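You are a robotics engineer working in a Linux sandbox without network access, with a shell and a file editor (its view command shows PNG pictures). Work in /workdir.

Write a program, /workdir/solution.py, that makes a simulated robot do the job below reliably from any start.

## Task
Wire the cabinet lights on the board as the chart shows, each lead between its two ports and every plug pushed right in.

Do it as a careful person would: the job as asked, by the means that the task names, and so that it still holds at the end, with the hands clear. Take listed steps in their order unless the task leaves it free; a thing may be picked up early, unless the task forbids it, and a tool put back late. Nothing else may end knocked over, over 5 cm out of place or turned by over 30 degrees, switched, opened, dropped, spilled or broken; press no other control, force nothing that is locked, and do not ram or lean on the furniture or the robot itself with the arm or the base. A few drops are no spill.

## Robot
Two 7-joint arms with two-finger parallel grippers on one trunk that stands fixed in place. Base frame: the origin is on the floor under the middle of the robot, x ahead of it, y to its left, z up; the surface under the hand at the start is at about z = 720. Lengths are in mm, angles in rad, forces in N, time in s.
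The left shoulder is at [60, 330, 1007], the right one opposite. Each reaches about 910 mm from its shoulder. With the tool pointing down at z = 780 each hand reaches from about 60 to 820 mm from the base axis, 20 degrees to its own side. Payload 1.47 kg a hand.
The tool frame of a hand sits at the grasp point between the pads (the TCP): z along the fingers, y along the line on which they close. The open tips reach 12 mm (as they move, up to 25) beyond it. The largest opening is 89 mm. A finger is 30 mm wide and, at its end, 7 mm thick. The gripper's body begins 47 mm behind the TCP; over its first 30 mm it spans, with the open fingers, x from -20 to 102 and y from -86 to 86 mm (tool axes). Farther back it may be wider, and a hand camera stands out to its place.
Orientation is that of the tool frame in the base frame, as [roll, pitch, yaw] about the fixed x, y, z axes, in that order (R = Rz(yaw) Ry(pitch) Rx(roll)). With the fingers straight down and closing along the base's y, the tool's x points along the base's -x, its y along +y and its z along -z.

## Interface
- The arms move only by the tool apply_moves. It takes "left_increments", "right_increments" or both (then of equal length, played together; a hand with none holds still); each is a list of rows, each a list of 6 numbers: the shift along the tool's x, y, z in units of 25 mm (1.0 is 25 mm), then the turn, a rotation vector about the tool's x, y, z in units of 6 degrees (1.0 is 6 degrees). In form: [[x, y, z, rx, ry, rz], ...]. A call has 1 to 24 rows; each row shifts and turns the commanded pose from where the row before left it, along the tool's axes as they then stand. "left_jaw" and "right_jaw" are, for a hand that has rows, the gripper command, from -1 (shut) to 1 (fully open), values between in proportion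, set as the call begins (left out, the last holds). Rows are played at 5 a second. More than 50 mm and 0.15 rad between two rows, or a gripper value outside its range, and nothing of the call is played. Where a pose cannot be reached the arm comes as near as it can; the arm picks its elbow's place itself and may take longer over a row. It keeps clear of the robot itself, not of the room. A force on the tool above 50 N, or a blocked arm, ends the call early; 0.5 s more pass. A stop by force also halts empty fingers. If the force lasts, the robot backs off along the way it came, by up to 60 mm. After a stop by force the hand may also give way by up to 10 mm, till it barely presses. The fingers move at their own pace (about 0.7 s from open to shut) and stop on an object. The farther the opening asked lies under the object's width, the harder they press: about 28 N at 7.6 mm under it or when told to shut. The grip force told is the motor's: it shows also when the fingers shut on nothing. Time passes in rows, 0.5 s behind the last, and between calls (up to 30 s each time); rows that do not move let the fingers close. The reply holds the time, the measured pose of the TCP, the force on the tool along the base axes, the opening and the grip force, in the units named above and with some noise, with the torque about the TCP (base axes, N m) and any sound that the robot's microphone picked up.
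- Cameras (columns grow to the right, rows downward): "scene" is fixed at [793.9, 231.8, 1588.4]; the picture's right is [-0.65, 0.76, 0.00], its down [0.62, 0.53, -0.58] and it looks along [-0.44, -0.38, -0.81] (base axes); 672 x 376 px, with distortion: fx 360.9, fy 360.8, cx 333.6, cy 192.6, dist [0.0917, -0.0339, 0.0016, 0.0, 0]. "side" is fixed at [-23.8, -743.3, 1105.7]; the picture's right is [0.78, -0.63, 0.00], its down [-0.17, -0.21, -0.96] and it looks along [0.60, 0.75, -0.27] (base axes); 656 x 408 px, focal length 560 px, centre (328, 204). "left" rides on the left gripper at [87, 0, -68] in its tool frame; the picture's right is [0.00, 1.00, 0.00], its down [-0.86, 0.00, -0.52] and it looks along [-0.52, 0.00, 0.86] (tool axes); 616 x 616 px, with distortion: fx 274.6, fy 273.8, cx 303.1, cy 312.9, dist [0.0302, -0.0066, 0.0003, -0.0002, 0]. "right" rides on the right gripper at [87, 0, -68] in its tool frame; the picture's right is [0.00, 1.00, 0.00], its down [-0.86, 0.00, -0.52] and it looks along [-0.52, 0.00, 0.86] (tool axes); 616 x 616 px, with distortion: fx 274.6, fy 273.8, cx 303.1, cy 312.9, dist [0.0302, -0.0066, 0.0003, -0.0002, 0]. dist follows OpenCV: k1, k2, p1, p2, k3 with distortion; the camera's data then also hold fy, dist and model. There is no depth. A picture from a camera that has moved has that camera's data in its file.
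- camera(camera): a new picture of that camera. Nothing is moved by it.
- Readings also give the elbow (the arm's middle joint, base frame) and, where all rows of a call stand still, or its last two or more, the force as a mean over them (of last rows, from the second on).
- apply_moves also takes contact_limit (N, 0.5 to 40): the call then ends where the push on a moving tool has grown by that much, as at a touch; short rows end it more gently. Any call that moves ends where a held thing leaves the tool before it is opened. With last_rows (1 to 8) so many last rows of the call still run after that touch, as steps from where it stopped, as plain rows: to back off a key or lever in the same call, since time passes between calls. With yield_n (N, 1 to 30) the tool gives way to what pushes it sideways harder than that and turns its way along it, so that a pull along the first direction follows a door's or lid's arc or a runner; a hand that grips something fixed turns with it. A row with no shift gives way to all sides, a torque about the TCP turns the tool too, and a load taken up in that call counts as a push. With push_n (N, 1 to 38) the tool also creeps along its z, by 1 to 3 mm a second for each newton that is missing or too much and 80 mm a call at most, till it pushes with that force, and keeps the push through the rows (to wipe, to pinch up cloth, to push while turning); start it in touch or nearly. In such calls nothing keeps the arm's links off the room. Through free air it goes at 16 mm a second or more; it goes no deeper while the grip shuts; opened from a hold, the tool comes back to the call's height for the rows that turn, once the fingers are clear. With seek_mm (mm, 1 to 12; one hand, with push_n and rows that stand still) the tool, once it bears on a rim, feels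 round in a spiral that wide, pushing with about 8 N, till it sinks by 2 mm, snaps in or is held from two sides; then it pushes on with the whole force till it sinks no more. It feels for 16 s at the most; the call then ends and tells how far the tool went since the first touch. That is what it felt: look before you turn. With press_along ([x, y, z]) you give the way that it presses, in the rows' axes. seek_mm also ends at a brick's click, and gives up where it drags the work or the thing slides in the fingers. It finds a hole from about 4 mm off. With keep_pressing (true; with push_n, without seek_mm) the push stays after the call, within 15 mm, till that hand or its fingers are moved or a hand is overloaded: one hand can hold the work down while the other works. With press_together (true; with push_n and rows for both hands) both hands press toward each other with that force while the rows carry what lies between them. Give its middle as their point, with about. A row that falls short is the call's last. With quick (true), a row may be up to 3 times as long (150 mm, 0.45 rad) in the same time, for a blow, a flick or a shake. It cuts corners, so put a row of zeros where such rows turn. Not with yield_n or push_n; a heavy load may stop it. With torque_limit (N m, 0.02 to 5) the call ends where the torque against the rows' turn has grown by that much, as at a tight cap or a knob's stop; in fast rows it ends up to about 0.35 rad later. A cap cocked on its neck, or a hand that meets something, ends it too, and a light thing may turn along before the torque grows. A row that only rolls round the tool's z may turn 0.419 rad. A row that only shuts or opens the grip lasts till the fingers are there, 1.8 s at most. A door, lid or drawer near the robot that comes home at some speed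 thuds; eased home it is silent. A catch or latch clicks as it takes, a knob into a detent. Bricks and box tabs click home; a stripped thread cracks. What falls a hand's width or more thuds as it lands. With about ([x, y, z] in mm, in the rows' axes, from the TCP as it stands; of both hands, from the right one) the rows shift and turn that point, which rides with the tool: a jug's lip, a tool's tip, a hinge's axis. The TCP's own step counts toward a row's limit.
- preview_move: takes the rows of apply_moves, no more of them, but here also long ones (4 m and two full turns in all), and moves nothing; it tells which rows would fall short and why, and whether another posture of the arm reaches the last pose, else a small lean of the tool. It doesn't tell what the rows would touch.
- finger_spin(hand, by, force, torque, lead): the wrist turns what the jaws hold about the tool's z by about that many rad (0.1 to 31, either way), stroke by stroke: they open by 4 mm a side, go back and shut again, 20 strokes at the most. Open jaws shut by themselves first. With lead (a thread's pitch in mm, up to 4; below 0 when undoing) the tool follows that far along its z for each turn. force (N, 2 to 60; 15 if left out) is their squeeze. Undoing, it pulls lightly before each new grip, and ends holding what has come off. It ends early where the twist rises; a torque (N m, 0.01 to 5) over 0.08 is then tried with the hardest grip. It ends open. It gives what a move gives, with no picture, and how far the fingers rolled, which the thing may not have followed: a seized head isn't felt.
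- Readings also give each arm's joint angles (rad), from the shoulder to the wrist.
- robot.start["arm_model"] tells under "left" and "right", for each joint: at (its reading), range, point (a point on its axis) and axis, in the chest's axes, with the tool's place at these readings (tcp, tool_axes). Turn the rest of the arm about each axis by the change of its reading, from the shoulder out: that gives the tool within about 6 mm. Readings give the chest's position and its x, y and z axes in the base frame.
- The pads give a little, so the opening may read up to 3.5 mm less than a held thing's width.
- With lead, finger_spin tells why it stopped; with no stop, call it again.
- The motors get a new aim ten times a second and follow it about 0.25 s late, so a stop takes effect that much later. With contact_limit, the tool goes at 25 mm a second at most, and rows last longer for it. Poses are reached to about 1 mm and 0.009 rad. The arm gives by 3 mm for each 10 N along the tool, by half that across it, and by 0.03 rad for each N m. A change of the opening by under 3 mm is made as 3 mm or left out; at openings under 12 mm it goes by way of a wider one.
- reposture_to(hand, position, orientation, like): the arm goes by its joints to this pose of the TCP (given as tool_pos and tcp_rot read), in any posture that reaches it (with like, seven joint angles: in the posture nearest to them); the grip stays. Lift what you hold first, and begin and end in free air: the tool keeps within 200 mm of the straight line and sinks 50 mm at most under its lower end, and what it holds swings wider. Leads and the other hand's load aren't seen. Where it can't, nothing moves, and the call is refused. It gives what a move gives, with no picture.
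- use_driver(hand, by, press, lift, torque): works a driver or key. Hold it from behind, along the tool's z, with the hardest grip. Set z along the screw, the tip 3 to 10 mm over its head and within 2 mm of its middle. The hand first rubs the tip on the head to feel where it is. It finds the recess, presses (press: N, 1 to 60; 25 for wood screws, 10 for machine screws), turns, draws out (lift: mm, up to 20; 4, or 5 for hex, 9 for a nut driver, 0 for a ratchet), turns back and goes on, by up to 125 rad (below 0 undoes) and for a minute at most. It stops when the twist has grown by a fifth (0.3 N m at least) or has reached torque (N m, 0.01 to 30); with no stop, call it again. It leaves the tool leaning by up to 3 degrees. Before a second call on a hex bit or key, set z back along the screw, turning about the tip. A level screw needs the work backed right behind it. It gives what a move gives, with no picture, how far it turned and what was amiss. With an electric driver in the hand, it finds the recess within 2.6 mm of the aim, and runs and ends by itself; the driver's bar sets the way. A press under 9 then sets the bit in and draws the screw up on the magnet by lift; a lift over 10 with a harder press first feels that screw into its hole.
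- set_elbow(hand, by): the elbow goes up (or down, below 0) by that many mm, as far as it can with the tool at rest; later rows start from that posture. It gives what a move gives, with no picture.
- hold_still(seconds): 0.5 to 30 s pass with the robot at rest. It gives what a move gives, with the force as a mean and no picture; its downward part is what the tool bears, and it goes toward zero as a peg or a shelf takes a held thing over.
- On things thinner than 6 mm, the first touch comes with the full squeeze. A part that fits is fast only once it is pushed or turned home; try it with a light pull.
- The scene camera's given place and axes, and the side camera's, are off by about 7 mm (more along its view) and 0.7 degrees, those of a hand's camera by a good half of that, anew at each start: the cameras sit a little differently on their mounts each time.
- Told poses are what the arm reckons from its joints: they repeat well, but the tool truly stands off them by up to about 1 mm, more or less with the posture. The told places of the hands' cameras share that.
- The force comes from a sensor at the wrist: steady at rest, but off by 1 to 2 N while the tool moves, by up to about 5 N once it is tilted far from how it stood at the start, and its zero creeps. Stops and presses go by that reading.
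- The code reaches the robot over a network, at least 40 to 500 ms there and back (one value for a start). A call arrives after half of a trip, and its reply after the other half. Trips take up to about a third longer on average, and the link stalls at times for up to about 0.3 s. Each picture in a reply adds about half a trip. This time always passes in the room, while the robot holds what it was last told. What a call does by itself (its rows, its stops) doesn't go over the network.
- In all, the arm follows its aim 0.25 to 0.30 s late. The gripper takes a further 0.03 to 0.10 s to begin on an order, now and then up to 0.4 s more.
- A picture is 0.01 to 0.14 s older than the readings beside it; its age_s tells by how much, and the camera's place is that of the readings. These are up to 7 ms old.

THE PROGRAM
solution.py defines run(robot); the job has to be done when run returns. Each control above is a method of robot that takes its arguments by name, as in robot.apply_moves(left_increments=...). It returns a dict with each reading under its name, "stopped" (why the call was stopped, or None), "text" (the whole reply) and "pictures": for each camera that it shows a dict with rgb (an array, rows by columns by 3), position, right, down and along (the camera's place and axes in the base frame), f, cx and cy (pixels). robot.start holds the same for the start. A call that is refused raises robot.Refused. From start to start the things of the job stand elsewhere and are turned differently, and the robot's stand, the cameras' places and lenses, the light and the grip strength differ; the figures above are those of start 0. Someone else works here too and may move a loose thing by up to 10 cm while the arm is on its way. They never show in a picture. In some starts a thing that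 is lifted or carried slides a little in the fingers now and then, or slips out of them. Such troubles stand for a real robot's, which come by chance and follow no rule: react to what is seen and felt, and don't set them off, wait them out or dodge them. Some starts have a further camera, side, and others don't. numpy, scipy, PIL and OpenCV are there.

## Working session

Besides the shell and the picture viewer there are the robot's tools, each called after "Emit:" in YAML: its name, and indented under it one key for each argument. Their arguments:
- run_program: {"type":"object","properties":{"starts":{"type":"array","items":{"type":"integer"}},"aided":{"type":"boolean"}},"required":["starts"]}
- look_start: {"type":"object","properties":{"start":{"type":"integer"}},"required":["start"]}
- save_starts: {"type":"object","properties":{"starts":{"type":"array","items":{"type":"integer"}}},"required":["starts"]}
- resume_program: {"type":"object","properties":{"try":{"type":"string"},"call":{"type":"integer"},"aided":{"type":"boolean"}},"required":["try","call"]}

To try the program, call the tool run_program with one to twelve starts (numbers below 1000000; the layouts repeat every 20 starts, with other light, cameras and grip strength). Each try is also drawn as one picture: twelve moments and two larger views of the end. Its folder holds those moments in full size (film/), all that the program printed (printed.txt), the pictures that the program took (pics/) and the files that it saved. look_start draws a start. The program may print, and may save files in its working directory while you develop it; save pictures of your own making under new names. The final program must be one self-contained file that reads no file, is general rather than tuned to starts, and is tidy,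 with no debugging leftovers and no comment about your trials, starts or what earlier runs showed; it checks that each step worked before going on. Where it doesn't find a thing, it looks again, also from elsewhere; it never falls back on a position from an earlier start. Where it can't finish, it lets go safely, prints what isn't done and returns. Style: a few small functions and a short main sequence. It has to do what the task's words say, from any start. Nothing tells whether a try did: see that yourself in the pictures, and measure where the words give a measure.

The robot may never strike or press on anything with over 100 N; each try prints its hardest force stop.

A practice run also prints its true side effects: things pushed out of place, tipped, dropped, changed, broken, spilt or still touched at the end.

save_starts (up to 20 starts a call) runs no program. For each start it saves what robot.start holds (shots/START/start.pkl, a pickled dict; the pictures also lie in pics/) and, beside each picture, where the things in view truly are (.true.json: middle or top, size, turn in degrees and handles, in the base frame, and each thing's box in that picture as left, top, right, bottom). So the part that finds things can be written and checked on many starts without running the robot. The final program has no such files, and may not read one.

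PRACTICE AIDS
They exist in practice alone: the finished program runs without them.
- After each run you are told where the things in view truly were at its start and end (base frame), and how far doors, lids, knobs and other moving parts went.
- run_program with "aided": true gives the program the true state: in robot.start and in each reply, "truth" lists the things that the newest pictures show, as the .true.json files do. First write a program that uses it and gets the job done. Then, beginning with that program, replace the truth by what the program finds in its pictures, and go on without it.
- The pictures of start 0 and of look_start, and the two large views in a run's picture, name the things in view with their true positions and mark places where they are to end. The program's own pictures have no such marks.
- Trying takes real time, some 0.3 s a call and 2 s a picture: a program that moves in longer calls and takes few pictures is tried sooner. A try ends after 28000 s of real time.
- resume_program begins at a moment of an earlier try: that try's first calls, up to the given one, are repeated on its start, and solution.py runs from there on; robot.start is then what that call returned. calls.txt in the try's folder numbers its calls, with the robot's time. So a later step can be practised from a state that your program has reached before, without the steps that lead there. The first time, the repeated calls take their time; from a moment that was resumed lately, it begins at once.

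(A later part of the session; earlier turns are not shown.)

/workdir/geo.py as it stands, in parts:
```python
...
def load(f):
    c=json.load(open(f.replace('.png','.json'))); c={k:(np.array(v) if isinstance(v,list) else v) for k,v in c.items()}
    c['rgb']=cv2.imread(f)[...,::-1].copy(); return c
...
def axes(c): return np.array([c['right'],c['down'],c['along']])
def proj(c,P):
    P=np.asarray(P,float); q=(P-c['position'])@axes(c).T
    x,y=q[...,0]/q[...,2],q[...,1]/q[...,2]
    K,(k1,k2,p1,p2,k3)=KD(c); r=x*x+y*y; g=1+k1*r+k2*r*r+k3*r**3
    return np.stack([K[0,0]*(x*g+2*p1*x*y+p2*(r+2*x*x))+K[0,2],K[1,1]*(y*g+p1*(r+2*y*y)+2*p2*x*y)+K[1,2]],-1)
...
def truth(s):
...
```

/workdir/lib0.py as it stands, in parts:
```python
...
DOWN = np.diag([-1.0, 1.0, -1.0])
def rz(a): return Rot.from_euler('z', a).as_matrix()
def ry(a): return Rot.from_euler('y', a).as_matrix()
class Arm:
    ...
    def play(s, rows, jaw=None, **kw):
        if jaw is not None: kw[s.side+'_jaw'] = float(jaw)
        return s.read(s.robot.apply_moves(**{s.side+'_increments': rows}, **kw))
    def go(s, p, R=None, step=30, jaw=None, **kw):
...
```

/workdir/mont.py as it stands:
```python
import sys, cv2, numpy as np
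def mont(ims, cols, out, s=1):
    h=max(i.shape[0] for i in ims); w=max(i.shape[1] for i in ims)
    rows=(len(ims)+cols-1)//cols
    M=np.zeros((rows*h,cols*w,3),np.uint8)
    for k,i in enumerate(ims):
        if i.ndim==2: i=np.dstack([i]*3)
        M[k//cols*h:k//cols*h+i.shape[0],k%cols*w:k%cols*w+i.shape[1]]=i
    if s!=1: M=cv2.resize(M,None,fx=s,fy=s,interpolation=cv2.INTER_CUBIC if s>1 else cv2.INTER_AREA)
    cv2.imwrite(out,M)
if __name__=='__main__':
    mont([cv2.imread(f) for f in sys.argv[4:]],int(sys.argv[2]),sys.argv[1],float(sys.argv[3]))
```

View /workdir/v/a.png

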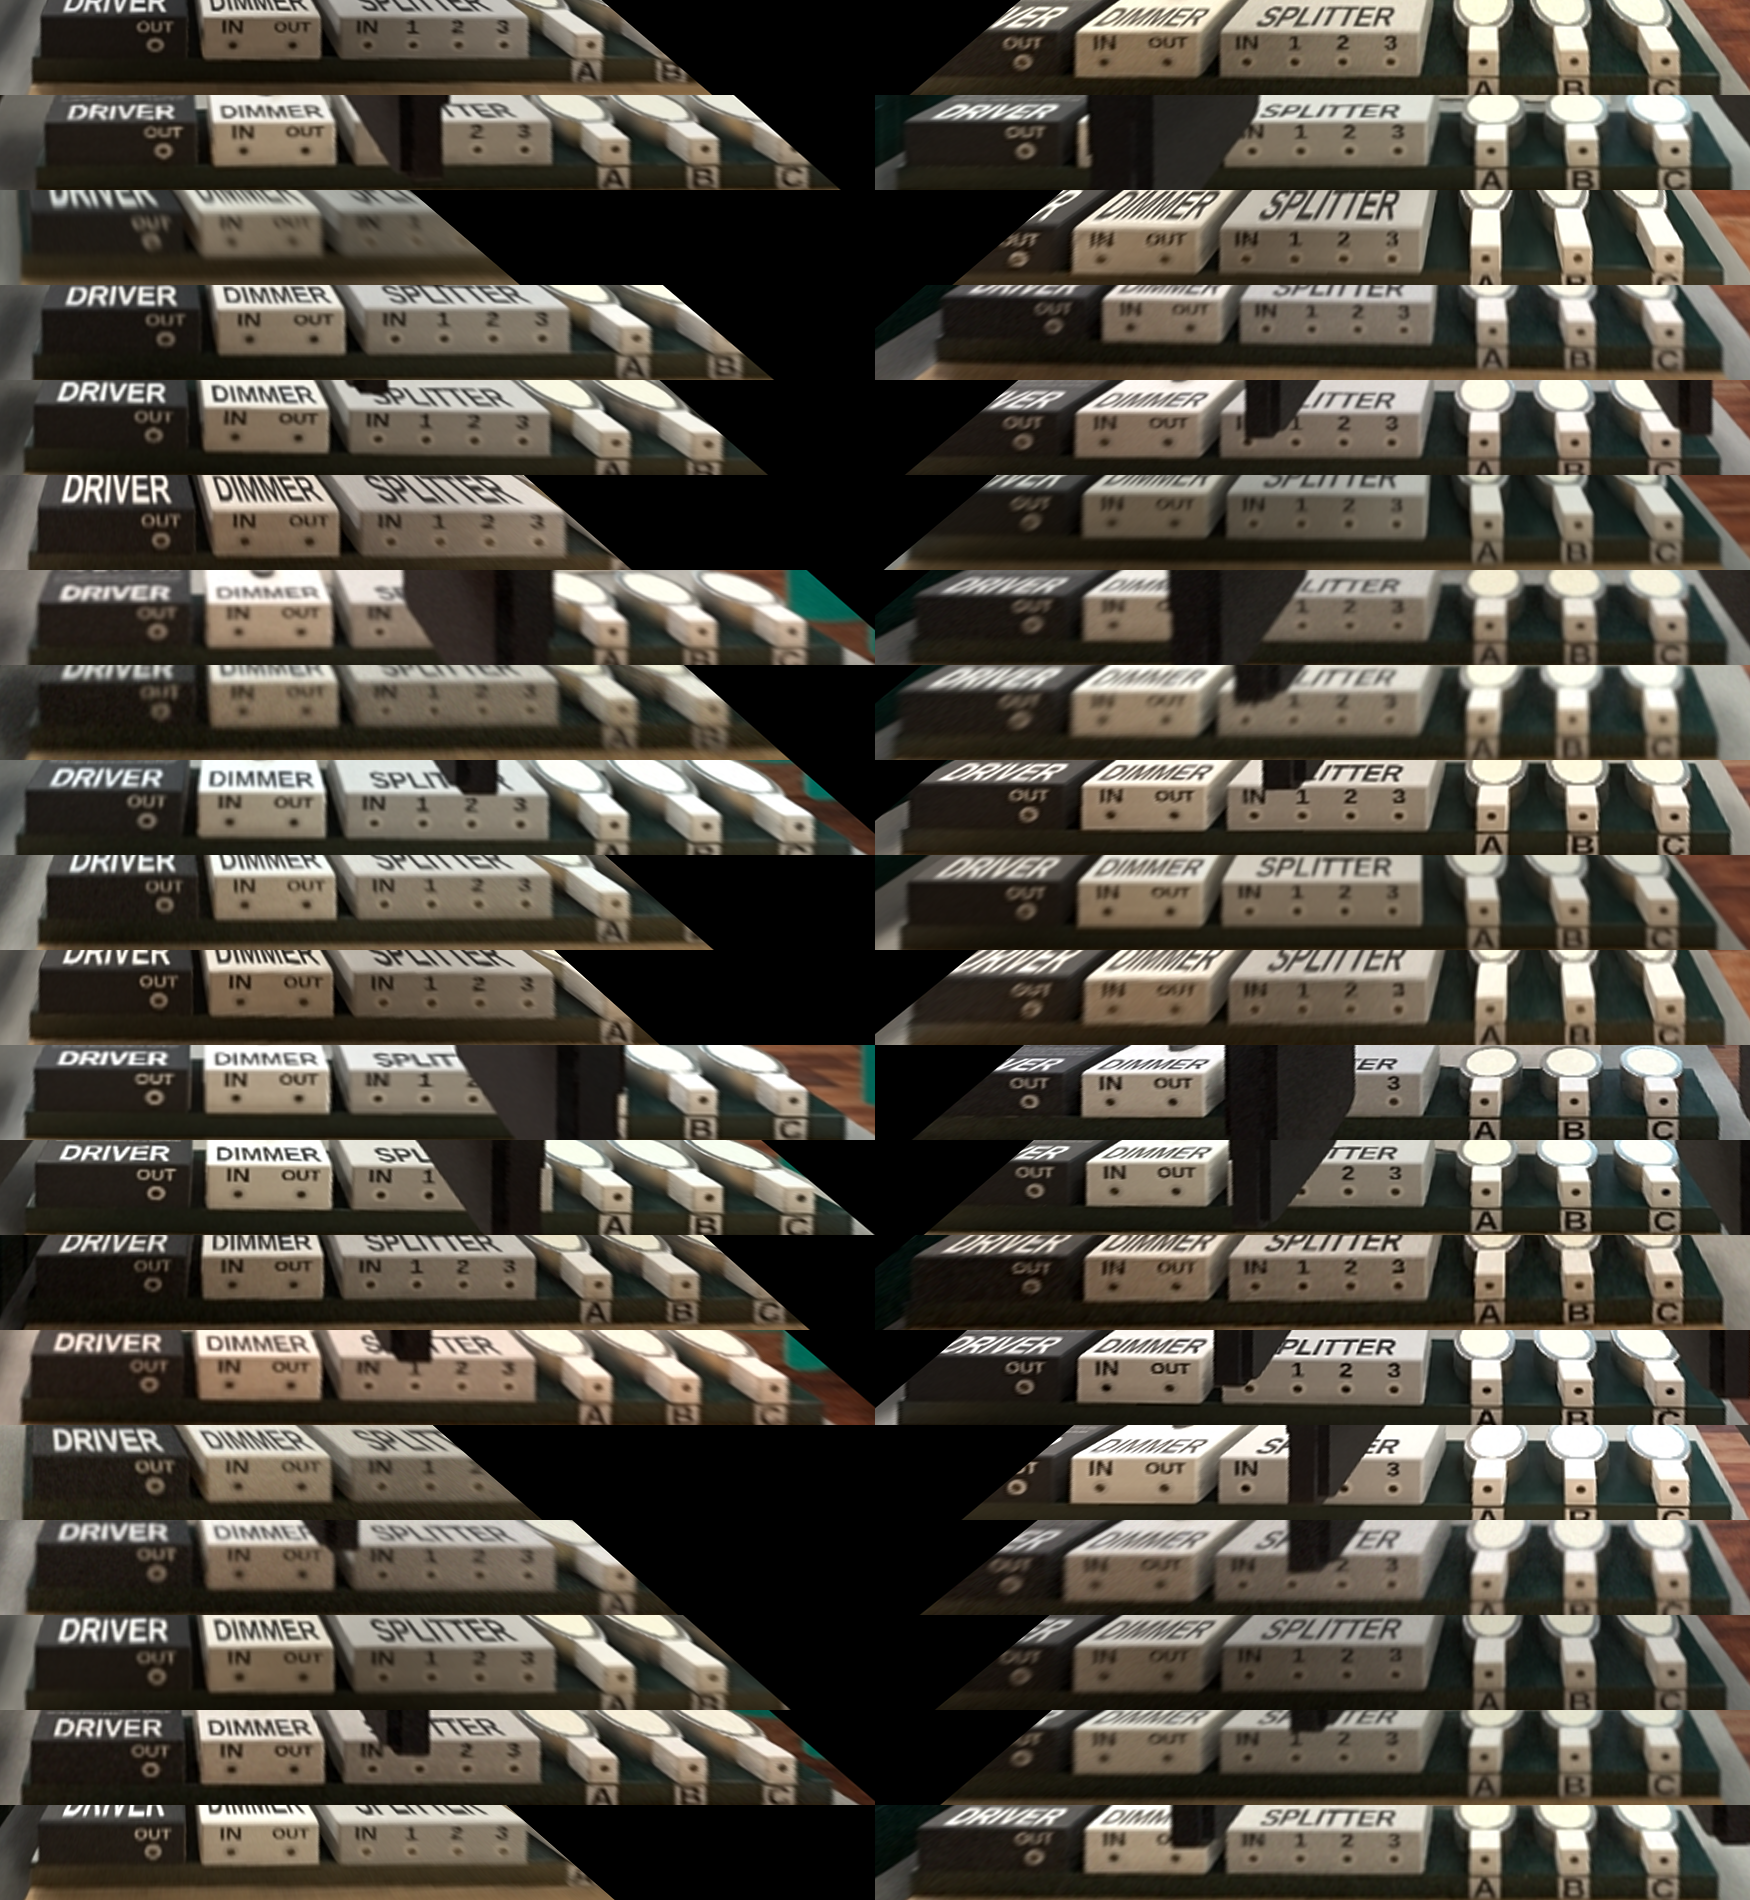

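View /workdir/v/b.png

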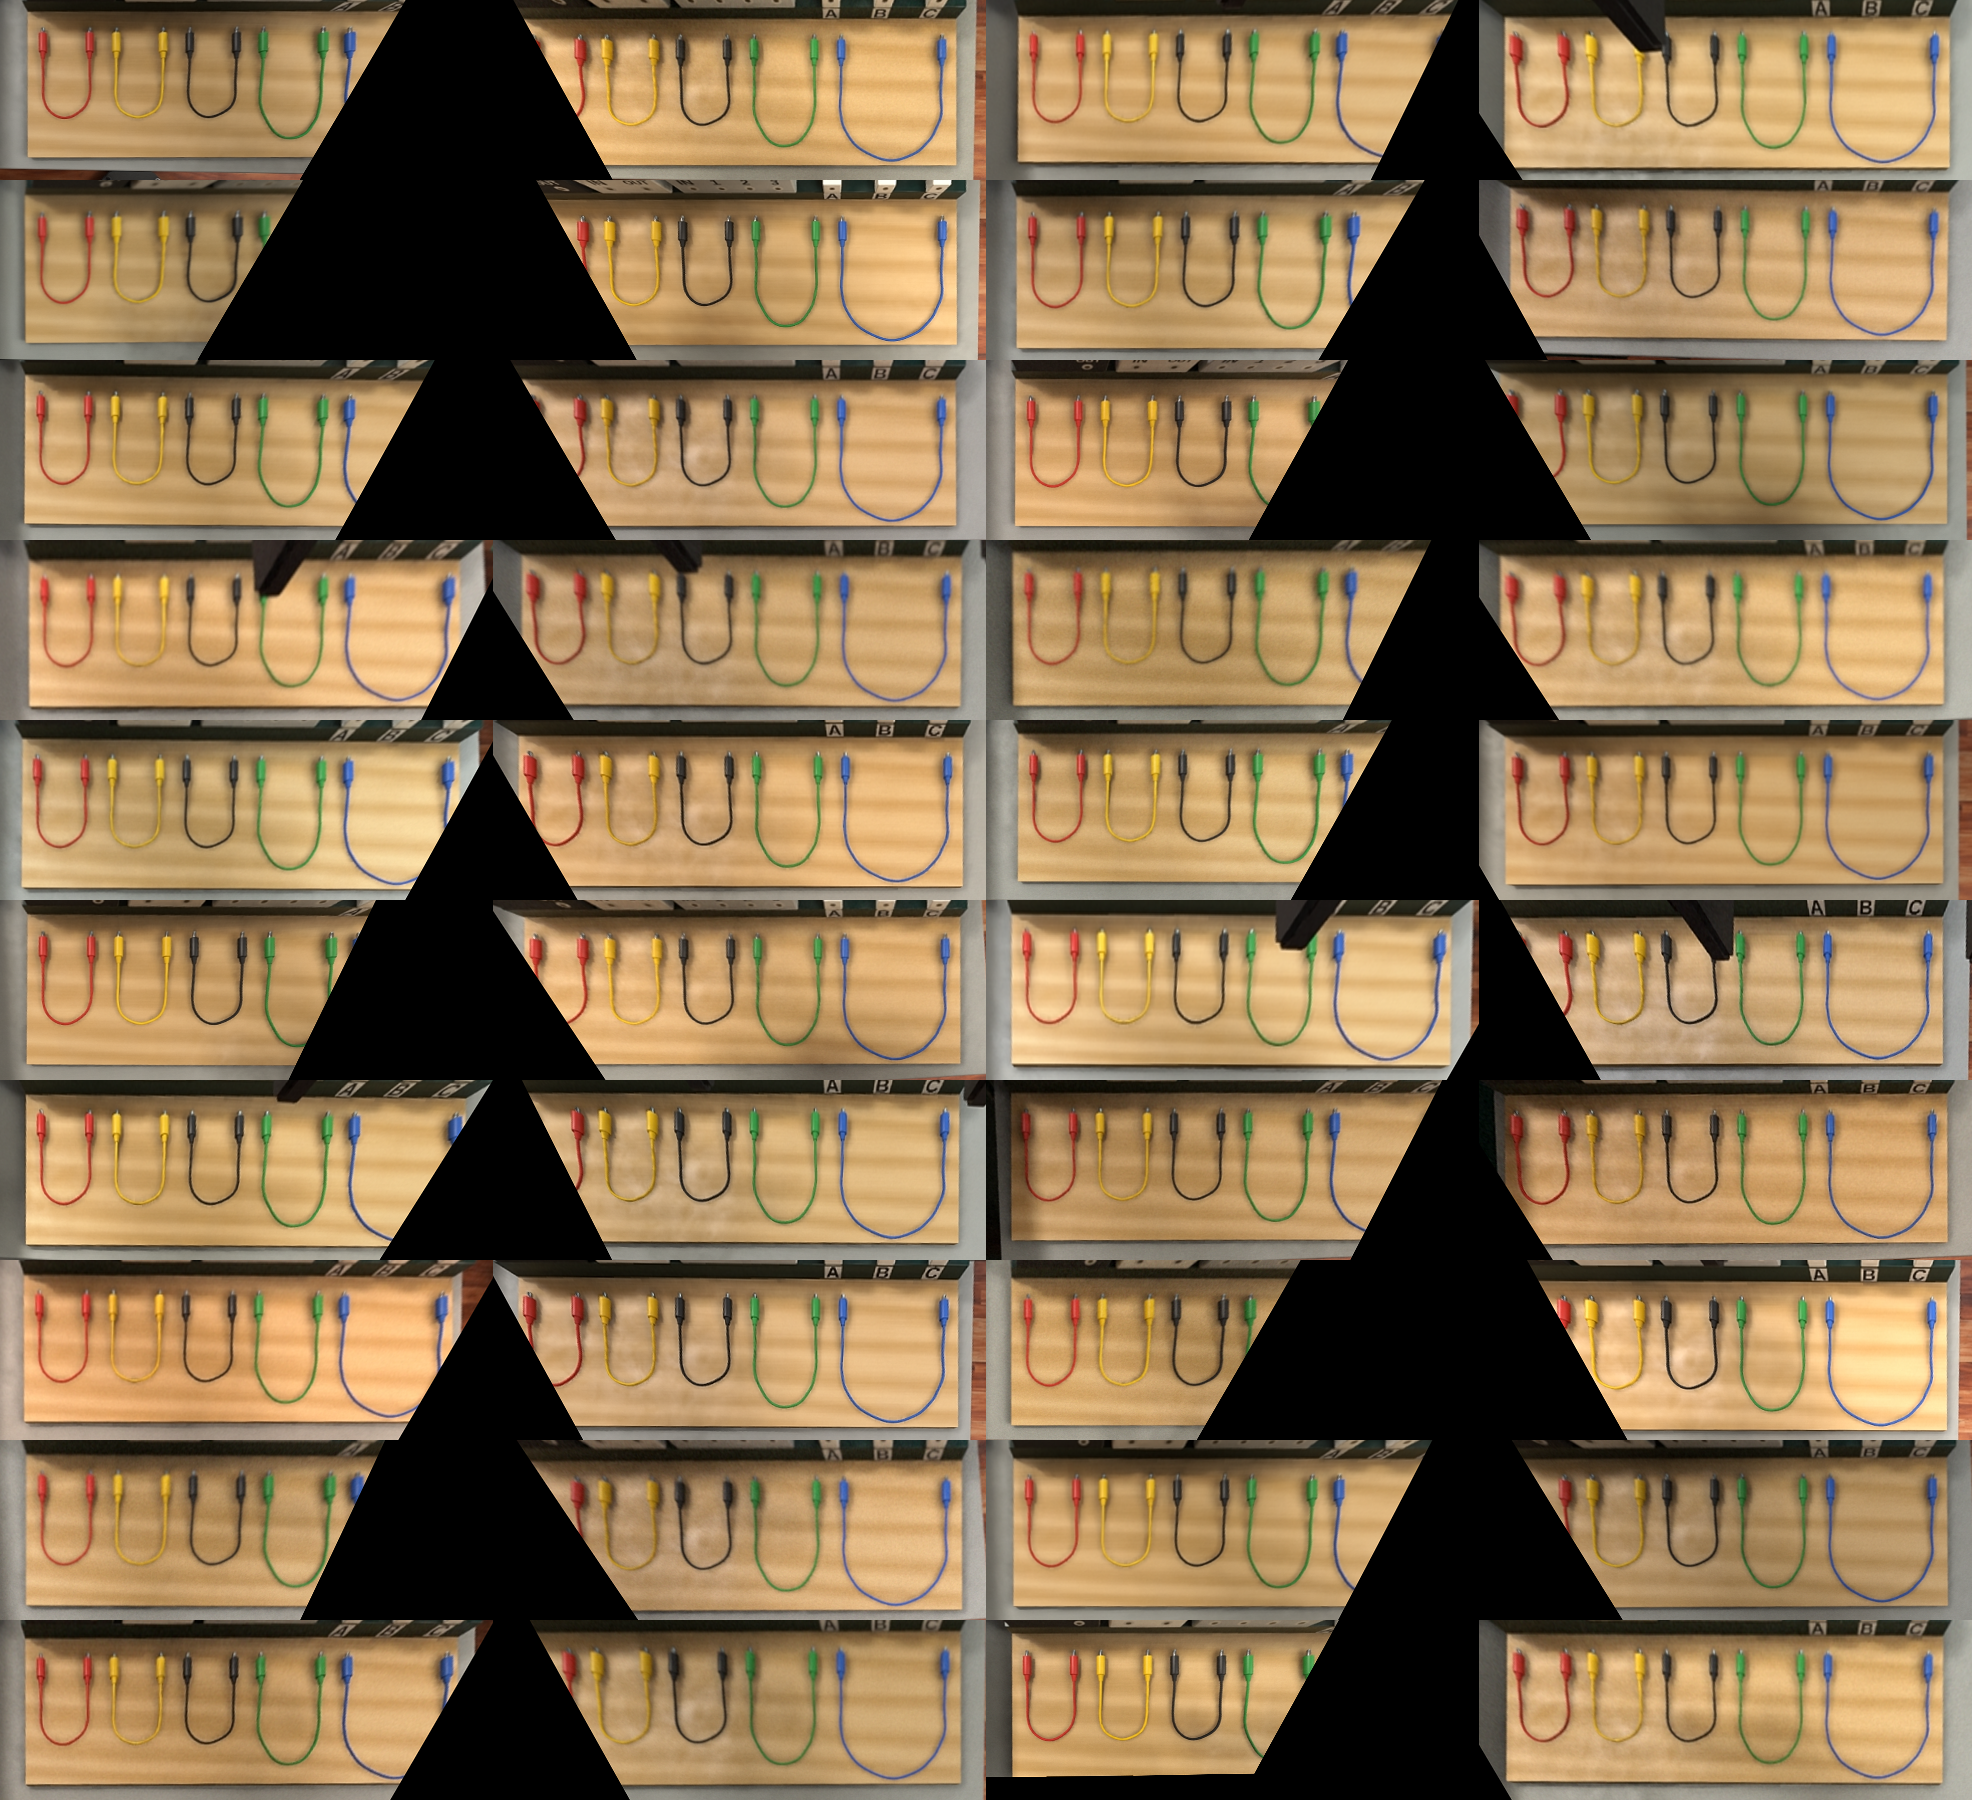

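```bash
cd /workdir; cat > t4.py <<'E'
from geo import *
import time
def woodness(c,P):
    m=proj(c,P).astype(np.float32)
    q=(P-c['position'])@axes(c).T
    hsv=cv2.cvtColor(cv2.GaussianBlur(c['rgb'],(0,0),1),cv2.COLOR_RGB2HSV)
    wood=(hsv[...,0]>=13)&(hsv[...,0]<=27)&(hsv[...,1]>70)&(hsv[...,2]>70)
    s=cv2.remap(np.where(wood,1,-1).astype(np.float32),m[...,0],m[...,1],cv2.INTER_LINEAR)
    return s*(np.hypot(q[...,0],q[...,1])<1.7*q[...,2])
def find_board(cams):
    step=3.
    g=np.stack(np.meshgrid(np.arange(0,1000,step),np.arange(-750,750,step),[732.],indexing='ij'),-1)[:,:,0]
    s=sum(woodness(c,g) for c in cams).clip(-1,1).astype(np.float32)
    best=(-1,)
    for a in np.radians(np.arange(-20,20.1,1)):
        u,v=np.meshgrid(np.arange(-110,111)*step,np.arange(-130,131)*step,indexing='ij')
        x,y=np.cos(a)*u+np.sin(a)*v,-np.sin(a)*u+np.cos(a)*v
        k=((x>-145)&(x<75)&(abs(y)<330)).astype(np.float32)
        r=cv2.filter2D(s,-1,k/k.sum(),borderType=cv2.BORDER_CONSTANT)
        i=np.unravel_index(r.argmax(),r.shape)
        if r[i]>best[0]: best=(r[i],g[i],a)
    return best
for s in range(20):
    d=pickle.load(open(f'shots/{s}/start.pkl','rb')); o,B,T=truth(s)
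    t=time.time();sc,p,a=find_board([d['pictures'][k] for k in('left','right')])
    print(s,round(sc,2),(p-o)[:2],round(np.degrees(a-np.arctan2(B[1,0],B[0,0])),1),round(time.time()-t,2))
E
python3 t4.py
```

```text
0 0.81 [1. 0.] -1.1 0.35
1 0.82 [ 0. -4.] 0.3 0.34
2 0.85 [0. 3.] -0.8 0.32
3 0.81 [ 3. -4.] 0.8 0.33
4 0.84 [-4.  5.] 0.5 0.33
5 0.85 [-2. -2.] 0.4 0.31
6 0.81 [-6. -1.] 0.1 0.32
7 0.85 [2. 2.] 0.1 0.32
8 0.84 [-4.  7.] 0.4 0.31
9 0.85 [1. 1.] -0.1 0.32
10 0.86 [-1. -1.] 0.5 0.33
11 0.79 [-1.  3.] -0.7 0.32
12 0.84 [0. 4.] -0.2 0.32
13 0.84 [4. 0.] 0.3 0.33
14 0.83 [-2.  6.] -0.1 0.31
15 0.85 [-4.  1.] -0.7 0.32
16 0.84 [-6. -1.] 0.1 0.33
17 0.82 [-4.  0.] 0.7 0.34
18 0.84 [-2.  2.] 0.1 0.33
19 0.85 [4. 4.] 0.8 0.34
```

```bash
cd /workdir; cat lib0.py > solution.py; cat >> solution.py <<'E'
def rx(a): return Rot.from_euler('x', a).as_matrix()
def run(robot):
    T = robot.start['truth']
    b = [t for t in T if t['name']=='lighting board'][0]
    B = rz(np.radians(b['yaw']+90)); o = np.array([*b['centre'][:2], 0])
    arms = {1:Arm(robot,'left'), -1:Arm(robot,'right')}
    data=[]
    def shot(A,tag):
        r=robot.camera(camera=A.side)
        data.append(dict(side=A.side,tag=tag,p=A.p,R=A.R,gap=A.gap,q=A.r[A.side+'_joint angles'],cam=r['pictures'][A.side]))
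    for s in (1,-1):
        arms[s].go([380,s*330,1000],rz(s*0.3)@DOWN)
    for s in (1,-1):
        A=arms[s]; yc=100 if s>0 else -110
        for (x,y,z,yaw,pitch,roll) in [(45,0,850,0,15,0),(50,30,850,30,15,0),(50,-30,850,-25,15,0),(80,0,870,0,-8,0),(20,0,820,0,35,0),(45,30,850,0,15,25),(45,-30,850,0,15,-25),(45,100,850,0,15,0),(45,-100,850,0,15,0),(40,0,950,0,10,0)]:
            A.go(o+B@[x,yc+s*y,z],B@rz(np.radians(s*yaw))@rx(np.radians(s*roll))@ry(-np.radians(pitch))@DOWN,jaw=-0.5)
            print(A.r[A.side+'_joint angles'])
            shot(A,'survey')
        yy=300 if s>0 else -230
        A.go(o+B@[-60,yy,900],B@DOWN)
        print(A.r[A.side+'_joint angles'])
        shot(A,'high')
        yy=160 if s>0 else -230
        A.go(o+B@[-30,yy,800],B@DOWN,jaw=1)
        shot(A,'open')
        A.play([[0]*6]*3,jaw=-0.5); shot(A,'half')
        A.play([[0]*6]*3,jaw=-1); shot(A,'shut')
        A.go(o+B@[-20,yy,765],B@DOWN)
        r=A.go(o+B@[-20,yy,745],B@DOWN,step=2,contact_limit=3)
        print('touch',A.p,A.F); shot(A,'touch')
        A.go(o+B@[-20,yy,850],B@DOWN)
        A.go([380,s*330,1000],rz(s*0.3)@DOWN)
    pickle.dump(dict(data=data,T=T),open('data.pkl','wb'))
E
```

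```text
(no output)
```

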